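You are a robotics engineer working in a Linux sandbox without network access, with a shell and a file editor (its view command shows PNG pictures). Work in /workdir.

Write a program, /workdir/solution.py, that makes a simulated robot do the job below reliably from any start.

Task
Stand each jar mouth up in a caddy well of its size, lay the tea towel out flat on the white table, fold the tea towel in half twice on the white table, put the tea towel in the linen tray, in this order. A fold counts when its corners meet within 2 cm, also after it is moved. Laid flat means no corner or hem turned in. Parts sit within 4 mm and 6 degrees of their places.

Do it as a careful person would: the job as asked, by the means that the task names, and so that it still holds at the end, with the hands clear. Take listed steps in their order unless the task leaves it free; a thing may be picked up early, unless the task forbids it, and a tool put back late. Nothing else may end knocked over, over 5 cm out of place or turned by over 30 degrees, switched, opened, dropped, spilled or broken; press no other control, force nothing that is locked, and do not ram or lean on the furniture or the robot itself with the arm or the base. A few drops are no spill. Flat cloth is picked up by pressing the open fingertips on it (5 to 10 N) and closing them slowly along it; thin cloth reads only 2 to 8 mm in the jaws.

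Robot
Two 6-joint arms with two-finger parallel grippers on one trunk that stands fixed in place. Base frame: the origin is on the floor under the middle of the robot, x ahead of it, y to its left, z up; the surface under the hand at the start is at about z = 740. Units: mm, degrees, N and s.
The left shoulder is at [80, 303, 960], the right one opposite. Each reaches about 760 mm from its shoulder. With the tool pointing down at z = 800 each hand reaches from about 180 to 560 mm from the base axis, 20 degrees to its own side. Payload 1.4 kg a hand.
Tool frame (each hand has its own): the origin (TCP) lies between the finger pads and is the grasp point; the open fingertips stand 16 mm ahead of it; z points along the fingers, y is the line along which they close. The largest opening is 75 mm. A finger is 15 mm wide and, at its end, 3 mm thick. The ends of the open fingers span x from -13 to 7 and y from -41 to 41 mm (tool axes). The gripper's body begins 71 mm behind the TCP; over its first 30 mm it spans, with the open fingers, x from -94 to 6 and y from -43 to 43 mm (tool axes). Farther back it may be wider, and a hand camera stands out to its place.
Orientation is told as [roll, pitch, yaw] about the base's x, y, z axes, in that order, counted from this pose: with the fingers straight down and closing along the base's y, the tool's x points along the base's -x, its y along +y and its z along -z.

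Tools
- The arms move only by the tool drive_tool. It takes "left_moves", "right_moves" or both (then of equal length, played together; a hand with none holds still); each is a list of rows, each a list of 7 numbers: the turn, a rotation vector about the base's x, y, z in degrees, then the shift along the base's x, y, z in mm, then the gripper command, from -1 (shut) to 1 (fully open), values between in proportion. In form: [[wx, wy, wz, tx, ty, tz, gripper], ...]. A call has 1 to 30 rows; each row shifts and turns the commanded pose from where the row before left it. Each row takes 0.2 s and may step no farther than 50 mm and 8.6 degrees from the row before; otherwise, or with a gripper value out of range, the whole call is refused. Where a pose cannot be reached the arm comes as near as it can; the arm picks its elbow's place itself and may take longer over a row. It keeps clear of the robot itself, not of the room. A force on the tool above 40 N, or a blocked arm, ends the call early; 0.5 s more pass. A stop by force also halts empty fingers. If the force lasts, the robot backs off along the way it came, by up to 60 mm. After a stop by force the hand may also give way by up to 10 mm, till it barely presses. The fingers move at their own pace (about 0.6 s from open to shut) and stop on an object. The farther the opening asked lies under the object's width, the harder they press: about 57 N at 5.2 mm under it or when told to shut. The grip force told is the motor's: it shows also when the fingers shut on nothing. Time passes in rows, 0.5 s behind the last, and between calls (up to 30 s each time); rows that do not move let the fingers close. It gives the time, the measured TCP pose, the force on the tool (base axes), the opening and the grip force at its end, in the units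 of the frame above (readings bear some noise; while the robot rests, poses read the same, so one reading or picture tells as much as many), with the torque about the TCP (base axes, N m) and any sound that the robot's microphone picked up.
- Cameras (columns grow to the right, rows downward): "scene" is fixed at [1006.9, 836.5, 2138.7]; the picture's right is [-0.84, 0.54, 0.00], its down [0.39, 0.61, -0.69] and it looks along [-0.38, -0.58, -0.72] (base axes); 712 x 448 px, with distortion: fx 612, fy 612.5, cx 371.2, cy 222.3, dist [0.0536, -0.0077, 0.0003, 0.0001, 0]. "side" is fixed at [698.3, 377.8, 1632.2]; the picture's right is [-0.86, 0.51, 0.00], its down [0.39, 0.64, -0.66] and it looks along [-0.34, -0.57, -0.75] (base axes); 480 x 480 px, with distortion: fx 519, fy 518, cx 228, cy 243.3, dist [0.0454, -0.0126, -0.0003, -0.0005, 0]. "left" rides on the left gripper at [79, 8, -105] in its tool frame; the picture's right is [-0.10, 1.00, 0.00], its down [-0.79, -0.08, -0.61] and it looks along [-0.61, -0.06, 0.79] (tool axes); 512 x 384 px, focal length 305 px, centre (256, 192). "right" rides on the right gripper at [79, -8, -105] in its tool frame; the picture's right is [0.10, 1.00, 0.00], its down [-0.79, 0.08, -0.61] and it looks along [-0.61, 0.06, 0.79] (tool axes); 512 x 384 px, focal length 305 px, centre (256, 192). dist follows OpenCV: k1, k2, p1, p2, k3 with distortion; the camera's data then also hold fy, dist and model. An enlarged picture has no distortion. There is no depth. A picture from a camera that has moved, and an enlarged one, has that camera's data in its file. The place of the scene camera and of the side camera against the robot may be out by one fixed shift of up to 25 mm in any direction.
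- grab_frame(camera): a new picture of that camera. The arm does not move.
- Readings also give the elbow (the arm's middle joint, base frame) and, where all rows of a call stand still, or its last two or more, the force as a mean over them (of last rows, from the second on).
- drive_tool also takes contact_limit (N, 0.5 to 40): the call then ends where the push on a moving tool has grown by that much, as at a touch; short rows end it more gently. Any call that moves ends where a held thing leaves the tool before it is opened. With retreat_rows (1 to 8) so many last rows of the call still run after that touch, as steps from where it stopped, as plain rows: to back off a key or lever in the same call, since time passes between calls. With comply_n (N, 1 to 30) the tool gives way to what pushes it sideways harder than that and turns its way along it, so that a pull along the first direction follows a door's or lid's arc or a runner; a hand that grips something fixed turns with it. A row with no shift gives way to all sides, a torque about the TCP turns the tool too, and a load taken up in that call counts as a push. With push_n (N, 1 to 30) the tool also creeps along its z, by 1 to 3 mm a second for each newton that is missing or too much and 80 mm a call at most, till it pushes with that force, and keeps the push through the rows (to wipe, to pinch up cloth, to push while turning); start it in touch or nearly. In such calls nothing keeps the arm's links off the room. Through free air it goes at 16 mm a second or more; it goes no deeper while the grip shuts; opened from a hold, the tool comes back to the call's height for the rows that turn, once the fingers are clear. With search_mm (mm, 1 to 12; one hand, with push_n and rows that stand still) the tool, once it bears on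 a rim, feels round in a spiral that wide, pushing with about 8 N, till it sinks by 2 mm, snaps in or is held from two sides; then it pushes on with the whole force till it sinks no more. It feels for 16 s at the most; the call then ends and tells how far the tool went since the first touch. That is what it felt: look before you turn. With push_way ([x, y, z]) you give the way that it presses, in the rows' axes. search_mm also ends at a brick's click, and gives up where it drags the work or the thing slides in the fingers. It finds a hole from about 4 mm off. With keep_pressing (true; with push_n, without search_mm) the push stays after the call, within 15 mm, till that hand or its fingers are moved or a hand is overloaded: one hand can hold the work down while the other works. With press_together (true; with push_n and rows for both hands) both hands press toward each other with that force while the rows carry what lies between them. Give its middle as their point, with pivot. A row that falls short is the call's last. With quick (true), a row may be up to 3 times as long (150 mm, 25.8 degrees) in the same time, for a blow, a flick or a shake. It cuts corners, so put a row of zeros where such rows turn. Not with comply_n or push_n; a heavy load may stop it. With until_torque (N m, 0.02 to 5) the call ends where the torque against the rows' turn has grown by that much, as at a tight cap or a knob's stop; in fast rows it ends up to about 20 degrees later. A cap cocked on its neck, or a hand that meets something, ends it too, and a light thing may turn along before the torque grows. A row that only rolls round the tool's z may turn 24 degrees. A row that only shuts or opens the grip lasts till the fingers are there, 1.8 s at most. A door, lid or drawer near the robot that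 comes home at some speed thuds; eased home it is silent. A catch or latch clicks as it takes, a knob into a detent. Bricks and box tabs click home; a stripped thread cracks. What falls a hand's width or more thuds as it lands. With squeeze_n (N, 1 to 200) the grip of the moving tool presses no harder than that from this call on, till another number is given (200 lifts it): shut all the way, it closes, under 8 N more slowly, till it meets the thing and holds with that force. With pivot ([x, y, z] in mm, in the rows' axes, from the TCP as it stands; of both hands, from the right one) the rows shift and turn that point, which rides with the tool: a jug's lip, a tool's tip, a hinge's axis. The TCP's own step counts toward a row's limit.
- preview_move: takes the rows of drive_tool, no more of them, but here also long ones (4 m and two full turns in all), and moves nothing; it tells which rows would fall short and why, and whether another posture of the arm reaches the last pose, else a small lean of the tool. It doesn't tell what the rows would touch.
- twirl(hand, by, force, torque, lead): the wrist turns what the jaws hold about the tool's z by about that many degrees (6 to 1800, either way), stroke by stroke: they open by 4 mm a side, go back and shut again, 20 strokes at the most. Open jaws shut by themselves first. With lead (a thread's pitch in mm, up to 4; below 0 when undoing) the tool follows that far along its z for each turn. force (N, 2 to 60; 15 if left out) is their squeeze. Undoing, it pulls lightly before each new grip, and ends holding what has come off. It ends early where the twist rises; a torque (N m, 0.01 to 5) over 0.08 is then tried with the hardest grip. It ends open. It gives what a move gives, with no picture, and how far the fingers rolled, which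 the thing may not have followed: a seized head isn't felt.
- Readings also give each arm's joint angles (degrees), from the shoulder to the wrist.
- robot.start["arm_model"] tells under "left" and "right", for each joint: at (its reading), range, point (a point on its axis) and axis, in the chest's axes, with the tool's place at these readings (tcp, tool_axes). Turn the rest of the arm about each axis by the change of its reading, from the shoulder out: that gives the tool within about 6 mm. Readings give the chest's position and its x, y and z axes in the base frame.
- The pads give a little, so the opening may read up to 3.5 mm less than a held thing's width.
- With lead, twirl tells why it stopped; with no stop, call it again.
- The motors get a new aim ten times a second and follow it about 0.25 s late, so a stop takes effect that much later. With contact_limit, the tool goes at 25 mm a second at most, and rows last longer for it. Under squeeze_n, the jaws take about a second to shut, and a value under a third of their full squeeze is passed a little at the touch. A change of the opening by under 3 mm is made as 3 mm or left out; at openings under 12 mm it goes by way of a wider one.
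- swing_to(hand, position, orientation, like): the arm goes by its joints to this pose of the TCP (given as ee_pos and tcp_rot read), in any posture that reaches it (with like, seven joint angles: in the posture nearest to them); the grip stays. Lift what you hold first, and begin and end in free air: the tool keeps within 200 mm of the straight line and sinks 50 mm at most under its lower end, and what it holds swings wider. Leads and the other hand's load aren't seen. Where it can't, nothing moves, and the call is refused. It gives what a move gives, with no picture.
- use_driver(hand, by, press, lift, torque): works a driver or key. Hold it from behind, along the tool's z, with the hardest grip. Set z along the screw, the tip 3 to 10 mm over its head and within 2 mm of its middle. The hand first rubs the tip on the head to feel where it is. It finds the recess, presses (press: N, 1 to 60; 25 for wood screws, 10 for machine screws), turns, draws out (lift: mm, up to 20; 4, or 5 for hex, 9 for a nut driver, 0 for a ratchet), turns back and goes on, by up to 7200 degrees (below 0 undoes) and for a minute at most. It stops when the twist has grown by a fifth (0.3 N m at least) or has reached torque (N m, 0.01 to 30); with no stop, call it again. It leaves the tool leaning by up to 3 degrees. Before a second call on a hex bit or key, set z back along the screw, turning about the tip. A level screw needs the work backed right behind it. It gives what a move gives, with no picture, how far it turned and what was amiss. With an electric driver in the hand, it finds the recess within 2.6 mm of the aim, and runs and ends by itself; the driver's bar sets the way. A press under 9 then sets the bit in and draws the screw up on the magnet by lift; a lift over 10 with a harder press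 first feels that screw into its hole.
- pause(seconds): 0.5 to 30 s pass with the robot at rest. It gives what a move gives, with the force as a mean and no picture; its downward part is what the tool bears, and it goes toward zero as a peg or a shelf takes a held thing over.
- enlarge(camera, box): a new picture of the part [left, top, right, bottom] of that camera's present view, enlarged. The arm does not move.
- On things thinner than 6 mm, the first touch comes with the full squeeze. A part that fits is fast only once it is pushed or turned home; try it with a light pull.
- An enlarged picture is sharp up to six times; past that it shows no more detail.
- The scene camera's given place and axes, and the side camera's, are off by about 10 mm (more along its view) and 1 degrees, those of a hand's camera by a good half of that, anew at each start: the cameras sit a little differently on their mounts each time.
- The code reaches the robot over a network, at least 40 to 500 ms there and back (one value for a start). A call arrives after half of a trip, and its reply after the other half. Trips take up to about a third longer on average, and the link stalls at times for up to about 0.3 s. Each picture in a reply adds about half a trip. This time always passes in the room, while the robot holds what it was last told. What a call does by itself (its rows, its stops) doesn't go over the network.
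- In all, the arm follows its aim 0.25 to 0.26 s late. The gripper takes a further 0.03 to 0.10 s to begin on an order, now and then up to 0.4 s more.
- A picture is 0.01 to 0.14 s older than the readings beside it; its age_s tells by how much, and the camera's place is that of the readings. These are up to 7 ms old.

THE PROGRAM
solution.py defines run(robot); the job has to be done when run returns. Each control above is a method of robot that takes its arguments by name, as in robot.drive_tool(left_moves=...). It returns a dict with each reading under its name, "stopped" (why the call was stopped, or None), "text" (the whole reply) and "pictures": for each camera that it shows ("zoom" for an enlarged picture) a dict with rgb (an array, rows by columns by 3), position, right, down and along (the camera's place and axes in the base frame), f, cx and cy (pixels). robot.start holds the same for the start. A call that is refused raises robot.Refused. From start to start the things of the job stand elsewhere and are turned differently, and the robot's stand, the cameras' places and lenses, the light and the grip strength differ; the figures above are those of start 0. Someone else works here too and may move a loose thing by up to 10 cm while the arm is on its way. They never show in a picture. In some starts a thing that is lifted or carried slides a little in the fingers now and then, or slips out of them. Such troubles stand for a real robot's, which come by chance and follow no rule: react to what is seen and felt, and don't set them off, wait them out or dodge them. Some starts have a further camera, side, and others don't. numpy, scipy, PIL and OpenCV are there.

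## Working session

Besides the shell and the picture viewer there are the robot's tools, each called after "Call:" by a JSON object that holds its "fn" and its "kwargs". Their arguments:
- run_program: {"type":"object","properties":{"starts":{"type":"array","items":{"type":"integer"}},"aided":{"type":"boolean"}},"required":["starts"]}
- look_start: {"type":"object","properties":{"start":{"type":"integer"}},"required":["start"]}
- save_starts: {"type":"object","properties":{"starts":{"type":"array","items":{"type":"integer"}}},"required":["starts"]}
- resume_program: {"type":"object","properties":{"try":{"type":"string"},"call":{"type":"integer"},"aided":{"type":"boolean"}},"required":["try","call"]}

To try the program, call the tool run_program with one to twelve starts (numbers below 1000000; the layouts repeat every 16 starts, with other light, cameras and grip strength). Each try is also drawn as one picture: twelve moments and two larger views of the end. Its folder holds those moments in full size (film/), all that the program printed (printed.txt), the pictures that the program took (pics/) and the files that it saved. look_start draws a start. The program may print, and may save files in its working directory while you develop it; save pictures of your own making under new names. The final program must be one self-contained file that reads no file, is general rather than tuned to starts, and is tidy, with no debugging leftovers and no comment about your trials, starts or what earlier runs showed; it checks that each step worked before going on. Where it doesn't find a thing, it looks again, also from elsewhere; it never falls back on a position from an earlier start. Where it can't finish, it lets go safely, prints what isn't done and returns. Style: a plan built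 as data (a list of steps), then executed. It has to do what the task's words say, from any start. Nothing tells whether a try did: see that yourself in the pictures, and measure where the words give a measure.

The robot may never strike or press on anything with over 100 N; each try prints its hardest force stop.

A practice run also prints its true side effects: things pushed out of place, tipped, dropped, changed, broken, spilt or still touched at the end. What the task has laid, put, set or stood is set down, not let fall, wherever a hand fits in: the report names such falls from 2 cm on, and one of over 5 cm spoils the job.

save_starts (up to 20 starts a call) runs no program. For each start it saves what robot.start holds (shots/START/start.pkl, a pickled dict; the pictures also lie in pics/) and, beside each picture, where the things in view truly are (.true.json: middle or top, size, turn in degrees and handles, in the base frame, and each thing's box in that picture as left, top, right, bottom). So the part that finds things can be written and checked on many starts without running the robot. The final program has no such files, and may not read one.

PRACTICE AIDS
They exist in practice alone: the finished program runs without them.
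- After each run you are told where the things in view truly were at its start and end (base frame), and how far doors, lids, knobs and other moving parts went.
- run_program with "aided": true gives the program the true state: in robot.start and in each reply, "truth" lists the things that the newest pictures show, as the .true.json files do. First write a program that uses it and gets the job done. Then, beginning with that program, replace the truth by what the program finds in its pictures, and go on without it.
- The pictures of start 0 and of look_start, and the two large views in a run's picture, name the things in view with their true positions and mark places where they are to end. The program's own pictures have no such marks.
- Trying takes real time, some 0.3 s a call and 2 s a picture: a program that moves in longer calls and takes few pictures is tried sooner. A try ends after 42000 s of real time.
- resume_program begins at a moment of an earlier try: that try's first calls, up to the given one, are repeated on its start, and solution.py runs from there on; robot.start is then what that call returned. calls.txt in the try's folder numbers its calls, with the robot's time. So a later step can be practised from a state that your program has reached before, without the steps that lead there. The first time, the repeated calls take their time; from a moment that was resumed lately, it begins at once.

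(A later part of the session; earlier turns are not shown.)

```bash
cd /workdir; ls src dev | head -150; wc -l src/*
```

```text
dev:
__pycache__
c.sh
ed.py
fake.py
harness.py
hauls.py
jr.py
kin.py
kit3.py
kit3_hook.txt
kit6.py
lg.py
mont.py
o.sh
old
pick.py
pics.py
pnp.pkl
r.sh
r2.sh
replay.py
rows.py
s.sh
seg.py
seq.py
smoke.sh
sol.py
stack.py
sum.py
t1.py
t10.py
t11.py
t12.py
t13.py
t14.py
t15.py
t16.py
t17.py
t18.py
t19.py
t2.py
t20.py
t21.py
t22.py
t23.py
t24.py
t25.py
t26.py
t27.py
t28.py
t29.py
t3.py
t30.py
t31.py
t32.py
t33.py
t34.py
t35.py
t36.py
t37.py
t38.py
t39.py
t3b.py
t4.py
t40.py
t41.py
t42.py
t43.py
t44.py
t45.py
t46.py
t47.py
t48.py
t49.py
t5.py
t50.py
t51.py
t52.py
t53.py
t54.py
t55.py
t56.py
t57.py
t58.py
t59.py
t6.py
t60.py
t61.py
t62.py
t63.py
t64.py
t65.py
t66.py
t67.py
t68.py
t7.py
t70.py
t71.py
t72.py
t73.py
t74.py
t75.py
t76.py
t77.py
t78.py
t79.py
t8.py
t80.py
t81.py
t9.py
truth.py
tw.py
vis0.py
x_calib.py
x_full.py
x_jars.py
x_r.py
x_r1.py
x_r2.py
x_r3.py
x_smoke.py
x_smoke2.py
x_towel.py
xbot.py

src:
00_head.py
10_arm.py
20_rig.py
30_view.py
35_calib.py
40_find.py
42_jars_see.py
43_close.py
45_room.py
50_station.py
55_survey.py
60_jar_plan.py
62_jar_move.py
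70_towel_see.py
72_towel_haul.py
74_towel_steps.py
80_plan.py
   111 src/00_head.py
   196 src/10_arm.py
   144 src/20_rig.py
   144 src/30_view.py
   250 src/35_calib.py
   147 src/40_find.py
   145 src/42_jars_see.py
    99 src/43_close.py
    85 src/45_room.py
   160 src/50_station.py
   178 src/55_survey.py
   119 src/60_jar_plan.py
   252 src/62_jar_move.py
   353 src/70_towel_see.py
   412 src/72_towel_haul.py
   487 src/74_towel_steps.py
    41 src/80_plan.py
  3323 total
```

```bash
cd /workdir; tail -30 runs/091_start50/out.txt; cat dev/sum.py
```

```text
Traceback (most recent call last):
  File "solution.py", line 3502, in action
    try: f()
         ~^^
  File "solution.py", line 2021, in stand_jars
    JarMove(station, JarPlanner(station).next_transfer()).run()
    ~~~~~~~~~~~~~~~~~~~~~~~~~~~~~~~~~~~~~~~~~~~~~~~~~~~~~~~~~^^
  File "solution.py", line 3347, in g
    try: r=f(*a,**k)
           ~^^^^^^^^
  File "solution.py", line 2005, in run
    self.insert()
    ~~~~~~~~~~~^^
  File "solution.py", line 1990, in insert
    if self.enter(mouth) and self.seat(mouth):
       ~~~~~~~~~~^^^^^^^
  File "solution.py", line 3349, in g
    t=show(r,*a,**k)
  File "solution.py", line 3381, in <lambda>
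    for n in('enter','seat'): trace(n,lambda r,m,*a:(r,(m.foot-m.mouth).round(),jar_truth(robot,st,m)),JarMove)
                                                                                ~~~~~~~~~^^^^^^^^^^^^
  File "solution.py", line 3373, in jar_truth
    f=truth_map(st,robot); js=robot.thing('washed'); c=robot.known['jar caddy']
  File "solution.py", line 3370, in truth_map
    tt=[t for t in robot.known.values() if t['name']=='white table'][0]; T=Landmark.table([*tt['top'][:2],tt['yaw']*DEG])
       ~~~~~~~~~~~~~~~~~~~~~~~~~~~~~~~~~~~~~~~~~~~~~~~~~~~~~~~~~~~~~^^^
IndexError: list index out of range

Not done: stand the jars in the caddy; lay the tea towel out flat; fold the tea towel in half; fold the tea towel in half again; put the tea towel in the linen tray (list index out of range).
[80 161s r192 c10] END maxrss 192
import sys,re,glob
for d in sorted(glob.glob('/workdir/runs/%s*'%sys.argv[1])):
    if len(sys.argv)>2 and d.split('start')[-1] not in sys.argv[2:]: continue
    print('==',d.split('/')[-1]); line=''
    for l in open(d+'/out.txt'):
        l=l.replace('array(','').replace('.,',',').replace('.])',']').replace("'",''); l=re.sub(r'[ ,]+',' ',l).replace('[ ','[').strip()
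        m=re.match(r'\[(\d+) \d+s r(\d+) c(\d+)\] (.*)',l)
        if not m: continue
        n,r,c,t=m.groups()
        if t.startswith('STEP'): print(line); line=''; print('  ',t[:60],'r'+r,end='')
        elif t.startswith('HAUL') and 'Hooking' not in t: line+=' > '+' '.join(t.split()[2:4])
        elif t.startswith('haul TROUBLE'): line+=' !!'+t[13:45]
        elif t.startswith('VETO'): line+=' VETO'
        elif t.startswith('see_towel'):
            a=re.search(r'\((t\d+) area (\S+) seen \S+ rag (\d+) sides (\[.*?\]) true (\[.*?\]) (\[.*?\]) err (\[.*?\]) (\S+)\)',t)
            if a:
                print(line); g=a.groups(); line=f'    {g[0]} a{g[1]} r{g[2]} o{g[7]}'+(f' err{g[6]} z{g[5]}' if float(g[7])>.88 else f' gaps{g[4]}' if min(map(int,g[4][1:-1].split()))<45 and int(g[2])<45 else '')
        elif t.startswith(('END','ENOUGH')): print(line); line=''; print('  ',t[:6],'r'+r,'c'+c)
```

```bash
cd /workdir; cat src/70_towel_see.py
```

```text
# -------------------------------------------------------------------------------- seeing the towel

TOWEL_LENGTH, TOWEL_WIDTH, CLOTH_Z = 388.0, 310.0, TABLE_Z + 2
TOWEL_AREA = TOWEL_LENGTH * TOWEL_WIDTH
OUTLINE_STEP = 4.0
CHECK, STRIPE, LAYER = 39.3, 8.6, 2.0


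def blue_cells(grid, view, shown, z=CLOTH_Z):
    """Those of the cells shown that are clearly bluer than the white table, with the stripes between them."""
    shade = np.log(grid.map(view, blur(view.rgb, 0.8), z) + 12)
    tint = shade[..., 2] - shade[..., 0]
    tint -= np.clip(np.percentile(np.append(tint[shown], 0), 25), -0.25, 0.08)
    level = np.clip(0.45 * np.median(np.append(tint[shown & (tint > 0.2)], 1)), 0.14, 0.22)
    blue = cv2.morphologyEx(np.uint8(shown & (tint > level)), cv2.MORPH_OPEN, disc(1))
    return cv2.morphologyEx(blue, cv2.MORPH_CLOSE, disc(7))


def shaded_cells(grid, eye, box, top):
    """The cells of the table that a box covers or hides from an eye."""
    corners = at_height(box.corners, top)
    shadow = eye + (corners - eye) * (eye[2] - TABLE_Z) / max(eye[2] - top, 20)
    hull = cv2.convexHull(grid.to_cells(np.vstack([corners, shadow])).astype(np.int32))
    return cv2.fillConvexPoly(np.zeros(grid.points.shape[:2], np.uint8), hull, 1) > 0


def thread_directions(colours):
    """The direction of the towel's check in each cell, as a complex number of four times its angle."""
    down, right = np.gradient(blur(np.log(colours[..., 0] + 20), 1.0))
    slope = right + 1j * down
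    return slope ** 4 / (abs(slope) ** 3 + 1e-9)


def cloth_and_bare(room, grid, view):
    """The cells in which a view shows the towel, and those in which it shows that the towel is not."""
    shown = grid.shown(view, CLOTH_Z) & ~shaded_cells(grid, view.position, room.caddy, SAFE_HEIGHT)
    blue = blue_cells(grid, view, shown & (room.table.outside(grid.points) < -5))
    return blue, cv2.erode(np.uint8(shown), disc(3)) & (1 - blue)


def cloth_points(room, view, middle):
    """Where a close view shows cloth round a point: what is blue, and what lies within the sharp edges near that."""
    grid, z = Grid(middle, 65, 0.5), middle[2]
    shown, colours = grid.shown(view, z) & (room.table.outside(grid.points) < -3), grid.map(view, np.float32(view.rgb), z)
    blue, shade = blue_cells(grid, view, shown, z), np.log(colours + 12)
    if not blue.any():
        raise Trouble("a corner of the tea towel is not in sight")
    plain = (cv2.erode(np.uint8(shown), disc(8)) > 0) & (abs(room.tray.outside(grid.points)) > 9)
    sharpness = np.hypot(*np.gradient(blur(shade, 1) - blur(shade, 3), axis=(0, 1))).max(axis=-1)
    edges = plain & (sharpness > max(5 * np.percentile(sharpness[shown], 25), 0.004))
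    edged = cv2.morphologyEx(edges & cv2.dilate(blue, disc(30)) | blue, cv2.MORPH_CLOSE, disc(10))
    lit = colours[..., 2] > 0.75 * np.median(colours[blue > 0, 2])
    cloth = cv2.morphologyEx(cv2.erode(edged, disc(3)) & lit | blue, cv2.MORPH_OPEN, disc(3))
    labels = cv2.connectedComponents(cv2.dilate(cloth, disc(2)))[1]
    return at_height(grid.points[(labels == np.bincount(labels[blue > 0]).argmax()) & (cloth > 0)], z)


def kept_apart(points, distance):
    """Those of some points that keep a distance from all that are taken before them."""
    taken = []
    for point in points:
        if all(norm(point - other) > distance for other in taken):
            taken.append(point)
    return taken


def side_lengths(corners):
    return norm(np.roll(corners, -1, axis=0) - corners)


def evenly_spaced(ring):
    ring = np.vstack([ring, ring[0]])
    way = np.concatenate([[0], np.cumsum(norm(np.diff(ring, axis=0)))])
    return resample(ring, way, np.arange(0, way[-1] + 1e-6, OUTLINE_STEP))


def with_pale_border(outline, views):
    """The outline of the blue, widened as far as the stripes that cross it go on."""
    def smooth(values, length):
        return gaussian_filter1d(values, length / OUTLINE_STEP, axis=0, mode="wrap")

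    outline, offsets = smooth(outline, 3), np.arange(-5.0, 14)
    normals = left_of(unit(np.roll(outline, 3, axis=0) - np.roll(outline, -3, axis=0)))
    points = at_height(outline[:, None] + offsets[:, None] * normals[:, None], CLOTH_Z)
    echo = np.zeros(points.shape[:2])
    for view in views:
        red = sample(np.where(view.unhidden(), np.log(view.rgb[..., 0] + np.float32(20)), np.nan), view.project(points))
        stripes = red - smooth(red, 10)
        echo += np.where(np.isfinite(stripes).all(axis=1, keepdims=True), stripes * stripes[:, :1], 0)
    echo = smooth(echo, 14)
    border = np.minimum.accumulate(echo > 0.3 * echo[:, :1], axis=1).sum(axis=1) + offsets[0] - 1
    return evenly_spaced(outline + median_filter(np.maximum(border, 0), 21, mode="wrap")[:, None] * normals)


@dataclass
class Hem:
    """A straight stretch of the outline; `flaw` tells by how much it is unlike a whole side of the towel."""
    start: np.ndarray
    end: np.ndarray
    alignment: float
    flaw: float


@dataclass
class Patch:
    """The uppermost cloth within `half` of a spot, which counts from a corner along its two hems.

    The check ends in a pale stripe at those hems that face the way `pale`, and in blue at the others.
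    """
    corner: np.ndarray
    hems: np.ndarray
    pale: np.ndarray
    spot: tuple = (26, 26)
    half: int = 48

    def own(self, points):
        return (points - self.corner) @ np.linalg.pinv(self.hems)

    def shifted(self, own):
        return replace(self, corner=self.corner + own @ self.hems)

    def check(self, own):
        """How blue the cloth is at places that count from the corner."""
        is_stripe = -own * np.sign(self.hems @ self.pale) % CHECK < STRIPE
        return blur(np.where(is_stripe, 0.3, 1).prod(axis=-1) * (own > 0).all(axis=-1), 1.2)

    def tint(self, view):
        """How blue a view shows the patch, and where it shows it."""
        pixels = view.project(self.corner + (square(np.arange(-self.half, self.half + 1)) + self.spot) @ self.hems)
        shade = np.log(sample(blur(view.rgb, 0.6), pixels, 0) + 12)
        return shade[..., 2] - shade[..., 0], sample(view.unhidden(), pixels, 0) > 0.9

    def locate(self, view, reach=15):
        """How well a view shows the check near there (1 at best), and by how much it lies off."""
        check = self.check(square(np.arange(-self.half - reach, self.half + reach + 1)) + self.spot)
        tint, shown = self.tint(view)
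        if (shown * check[reach:-reach, reach:-reach]).sum() < 500:
            return 0.0, np.zeros(3)
        match = np.nan_to_num(cv2.matchTemplate(check, tint, cv2.TM_CCOEFF_NORMED, mask=np.float32(shown)), posinf=0)
        return match.max(), (reach - np.array(np.unravel_index(match.argmax(), match.shape))[::-1]) @ self.hems

    def fitted(self, view, reach):
        """The patch turned, sheared and shifted onto the check that a view shows, and how well it then matches."""
        tint, shown = self.tint(view)
        down, right = np.gradient(blur(tint, 1.2))
        slopes = ((right + 1j * down) ** 2)[cv2.erode(np.uint8(shown), disc(4)) > 0]
        turns = np.array([np.angle(family[abs(np.angle(family)) < 55 * DEG].sum()) / 2 for family in (-slopes, slopes)])
        hems = heading(turns + [0, np.pi / 2])[:, :2] @ self.hems
        turned = replace(self, corner=self.corner + self.spot @ (self.hems - hems), hems=hems)
        match, shift = turned.locate(view, reach)
        return replace(turned, corner=turned.corner + shift), match


@dataclass
class Ledge:
    """Cloth that sticks out by `width` from under the second hem of the top layer, at `place` along that hem."""
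    top: Patch
    width: float
    place: float


class Corner:
    """A corner of the towel's outline, seen from close by."""

    def __init__(self, room, view, patch):
        self.view, self.points = view, cloth_points(room, view, patch.corner + 15 * patch.hems.sum(axis=0))
        own = patch.own(self.points)
        tips = own[(own @ heading(np.arange(25, 66, 10) * DEG)[:, :2].T).argmin(axis=0)]
        self.patch = replace(patch.shifted(tips.min(axis=0)), spot=(28, 28), half=26)

    def single_layer(self):
        """The corner of the cloth that lies here, and by how much the outline is unlike that of one lying flat."""
        fits = [replace(self.patch, pale=signs @ self.patch.hems).fitted(self.view, 8) for signs in square([-1, 1]).reshape(4, 2)]
        flaws = []
        for patch, match in fits:
            own = patch.own(self.points)
            flaws.append(max(norm(own).min(), -2 - own[own.max(axis=1) < 45].min(initial=0), 50 * (0.85 - match)))
        return fits[np.argmin(flaws)][0], min(flaws)

    def top_layer(self):
        """The corner of the uppermost layer."""
        inner, _ = replace(self.patch.shifted(np.array([14, 14])), spot=(44, 44)).fitted(self.view, 20)
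        starts = [replace(inner.shifted(step), spot=self.patch.spot) for step in CHECK * square([-1, 0, 1]).reshape(9, 2)]
        fits = [start.fitted(self.view, 6) for start in starts if abs(self.patch.own(start.corner) - 20).max() < 28]
        return max(fits, key=lambda fit: fit[1] - 0.004 * self.patch.own(fit[0].corner).sum())[0]

    def ledges(self):
        """The widest ledge near the corner beside each hem of the uppermost layer."""
        top, places = self.top_layer(), np.arange(0, 52, 4)
        for patch in (top, replace(top, hems=top.hems[::-1])):
            inward, along = patch.own(self.points).T
            widths = minimum_filter1d([-inward[abs(along - place) < 2].min(initial=0) for place in places], 5)[3:-2]
            best = (widths - 0.15 * places[3:-2]).argmax()
            yield Ledge(patch, widths[best], places[3 + best])


class Oblong:
    """The flat or folded towel, with its `ways`: that to the corner of its two pale hems and that to each crease.

    Its own x runs along its shorter sides, towards the last crease. The ways need only be roughly right.
    """

    def __init__(self, corners, ways):
        sides = np.roll(corners, -1, axis=0) - corners
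        front = max((sides - np.roll(sides, 2, axis=0)) / 2, key=lambda side: unit(side) @ ways[-1] - norm(side) / 60)
        self.corners, self.middle, self.axes = corners, corners.mean(axis=0), turn_about(2, bearing(front))
        self.half = abs((corners - self.middle) @ self.axes).mean(axis=0)[:2]
        self.ways = ways @ turn_about(2, (len(ways) > 1) * (bearing(ways[-1]) - bearing(front)))
        self.pale, self.creases = self.ways[0], self.ways[1:]

    def moved(self, middle, axes):
        turn = self.axes @ axes.T
        return Oblong(middle + (self.corners - self.middle) @ turn, self.ways @ turn)

    def loose_corners(self, floor):
        """Patches at the corners at which no crease ends."""
        return [Patch(at_height(corner, floor + LAYER * 2 ** len(self.creases)),
                      (self.axes * np.sign((self.middle - corner) @ self.axes)).T[:2], self.pale)
                for corner in self.corners if (self.creases @ (corner - self.middle) < 0).all()]


class Towel:
    """The towel's outline on the table, anticlockwise: where some view shows it and none shows bare table."""

    def __init__(self, room, views):
        self.room, self.views, self.grid = room, views, Grid(room.table.middle, 560, 2)
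        grid = self.grid
        cloth, bare = np.max([cloth_and_bare(room, grid, view) for view in views], axis=0)
        blue = cv2.morphologyEx(cv2.morphologyEx(cloth & (1 - bare), cv2.MORPH_OPEN, disc(1)), cv2.MORPH_CLOSE, disc(7))
        contours, _ = cv2.findContours(blue, cv2.RETR_EXTERNAL, cv2.CHAIN_APPROX_NONE)
        contour = max(contours, key=cv2.contourArea, default=np.zeros((1, 1, 2), np.int32))[::-1, 0]
        self.share_seen = cv2.dilate(bare, disc(5))[contour[:, 1], contour[:, 0]].mean()
        self.outline = with_pale_border(evenly_spaced(at_height(grid.to_room(contour), TABLE_Z)), views)
        self.area = cv2.contourArea(np.float32(self.outline[:, :2]))
        self.mask = cv2.fillPoly(0 * blue, [np.rint(grid.to_cells(self.outline)).astype(np.int32)], 1)
        self.points = at_height(grid.points[self.mask > 0], TABLE_Z)
        self.middle, self.footprint = self.points.mean(axis=0), grid.points[::7, ::7][self.mask[::7, ::7] > 0]

    def has_moved(self, view):
        """Whether a fixed camera shows bare table where it last showed cloth, or the other way round."""
        earlier = [old for old in self.views if old.camera is view.camera]
        if not earlier:
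            return False
        (cloth, bare), (was_cloth, was_bare) = (cloth_and_bare(self.room, self.grid, each) for each in (view, earlier[-1]))
        changed = cloth & cv2.erode(was_bare, disc(3)) | bare & cv2.erode(was_cloth, disc(3))
        return (cv2.morphologyEx(changed, cv2.MORPH_OPEN, disc(1)) & cv2.dilate(self.mask, disc(40))).sum() > 300

    @property
    def sides(self):
        """The lengths of the sides, in two pairs of a short and a long one."""
        return np.sort(side_lengths(self.corners).reshape(2, 2))

    @property
    def raggedness(self):
        """How far the outline strays from the four-sided figure that fits it."""
        sides = np.linspace(self.corners, np.roll(self.corners, -1, axis=0), 80).reshape(-1, 1, 3)
        distances = norm(sides - self.outline)
        return max(distances.min(axis=0).max(), distances.min(axis=1).max())

    def outward(self, point, reach):
        """The way out of the cloth that lies within reach of a point of the outline."""
        return unit(point - self.points[norm(self.points - point) < reach].mean(axis=0))

    def tips(self):
        """The points of the outline that stand out most, the farthest first."""
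        return kept_apart(self.outline[np.argsort(-norm(self.outline - self.middle))], 110)

    def sharp_points(self):
        """The points of the outline round which there is about as little cloth as at a corner."""
        shares = sample(cv2.filter2D(np.float32(self.mask), -1, disc(18) / disc(18).sum()), self.grid.to_cells(self.outline), 1)
        return kept_apart(self.outline[np.argsort(shares)[:(shares < 0.37).sum()]], 70)

    def hems(self):
        """The straight stretches of the outline, with how well each runs along the check."""
        count, spans = len(self.outline), np.arange(int(1.4 * TOWEL_LENGTH / OUTLINE_STEP))
        ahead = self.outline[(np.arange(count)[:, None] + spans) % count] - self.outline[:, None]
        bulge = np.tril(abs(left_of(unit(ahead)) @ np.swapaxes(ahead, 1, 2))).max(axis=2)
        merit = (norm(ahead) - 3 * bulge) * (bulge < 3 + 0.04 * norm(ahead))
        threads, hems = self.grid.merge(self.views, CLOTH_Z, thread_directions)[self.mask > 0], []
        while merit.max() > 110:
            first, span = np.unravel_index(merit.argmax(), merit.shape)
            start, along, length = self.outline[first], unit(ahead[first, span]), norm(ahead[first, span])
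            offset = (np.arange(count)[:, None] - first) % count
            merit[(offset < span - 3) | (offset + spans > count + 3)] = 0
            x, y = (self.points - start) @ along, (self.points - start) @ left_of(along)
            band = threads[(x > 0) & (x < length) & (y > bulge[first, span] + 5) & (y < 70)]
            alignment = (band.sum() * np.exp(-4j * bearing(along))).real / (abs(band).sum() + 1e-9)
            overhang = np.ptp(np.append(x[y < 60], [0, length])) - length
            shortfall = min(abs(length + 8 - side) for side in (TOWEL_WIDTH, TOWEL_LENGTH))
            hems.append(Hem(start, start + length * along, alignment, overhang + shortfall))
        return hems

    @cached_property
    def corners(self):
        """The corners, anticlockwise, of the four-sided figure that fits the outline."""
        corners = at_height(cv2.boxPoints(cv2.minAreaRect(np.float32(self.outline[:, :2]))), TABLE_Z)
        for _ in range(3):
            normals = left_of(unit(np.roll(corners, -1, axis=0) - corners))
            nearest = abs(self.outline @ normals.T - (corners * normals).sum(axis=1)).argmin(axis=1)
            if np.bincount(nearest, minlength=4).min() < 5:
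                break
            lines = np.array([cv2.fitLine(np.float32(self.outline[nearest == side, :2]), cv2.DIST_HUBER, 0, 0.01, 0.01)
                              for side in range(4)])[..., 0]
            lines = np.cross(at_height(lines[:, 2:], 1.0), at_height(lines, 0.0))
            crossings = np.cross(np.roll(lines, 1, axis=0), lines)
            if abs(crossings[:, 2]).min() < 0.7:
                break
            corners = at_height(crossings / crossings[:, 2:], TABLE_Z)
        return corners


def see_towel(station, near=None):
    """Looks for the towel around some points, and all over the table if it is not wholly there."""
    room, views = station.room, []
    for attempt in range(4):
        points = table_points(room.table, 45)
        if near is not None:
            points = points[norm(points[:, None, :2] - near[:, :2]).min(axis=1) < 70]
        views += station.overlook(station.arms, points)
        if attempt == 1:
            station.park(showing=points)
        if attempt < 2:
            views += station.watch(surroundings(points, 40))
        towel = Towel(room, views)
        near = towel.footprint if towel.area > 0.1 * TOWEL_AREA else None
        if near is not None and towel.share_seen > 0.98 - 0.15 * attempt:
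            room.towel = near
            return towel
    raise Trouble("the tea towel is not in sight")


def see_corner(station, patch):
    """Looks at a corner of the towel with the nearer hand's camera."""
    middle = patch.corner + 25 * patch.hems.sum(axis=0)
    for arm in sorted(station.arms, key=lambda arm: norm(middle - arm.base)):
        station.park(station.rig.other(arm))
        for view in station.overlook([arm], surroundings(middle, 45), enlarged=True):
            if patch.tint(view)[1].mean() > 0.9:
                return Corner(station.room, view, patch)
    raise Trouble("a corner of the tea towel is not in sight")


@lru_cache(maxsize=1)
def single_corners(station, towel):
    """The sharp points of the outline taken for corners of the cloth, each with its flaw."""
    found = []
    for point in sorted(towel.sharp_points(), key=lambda point: point[1]):
        hems = -heading(bearing(towel.outward(point, 50)) + np.array([-45, 45]) * DEG)
        with suppress(Trouble):
            found.append(see_corner(station, Patch(at_height(point, CLOTH_Z), hems, hems.sum(axis=0))).single_layer())
    return found
```

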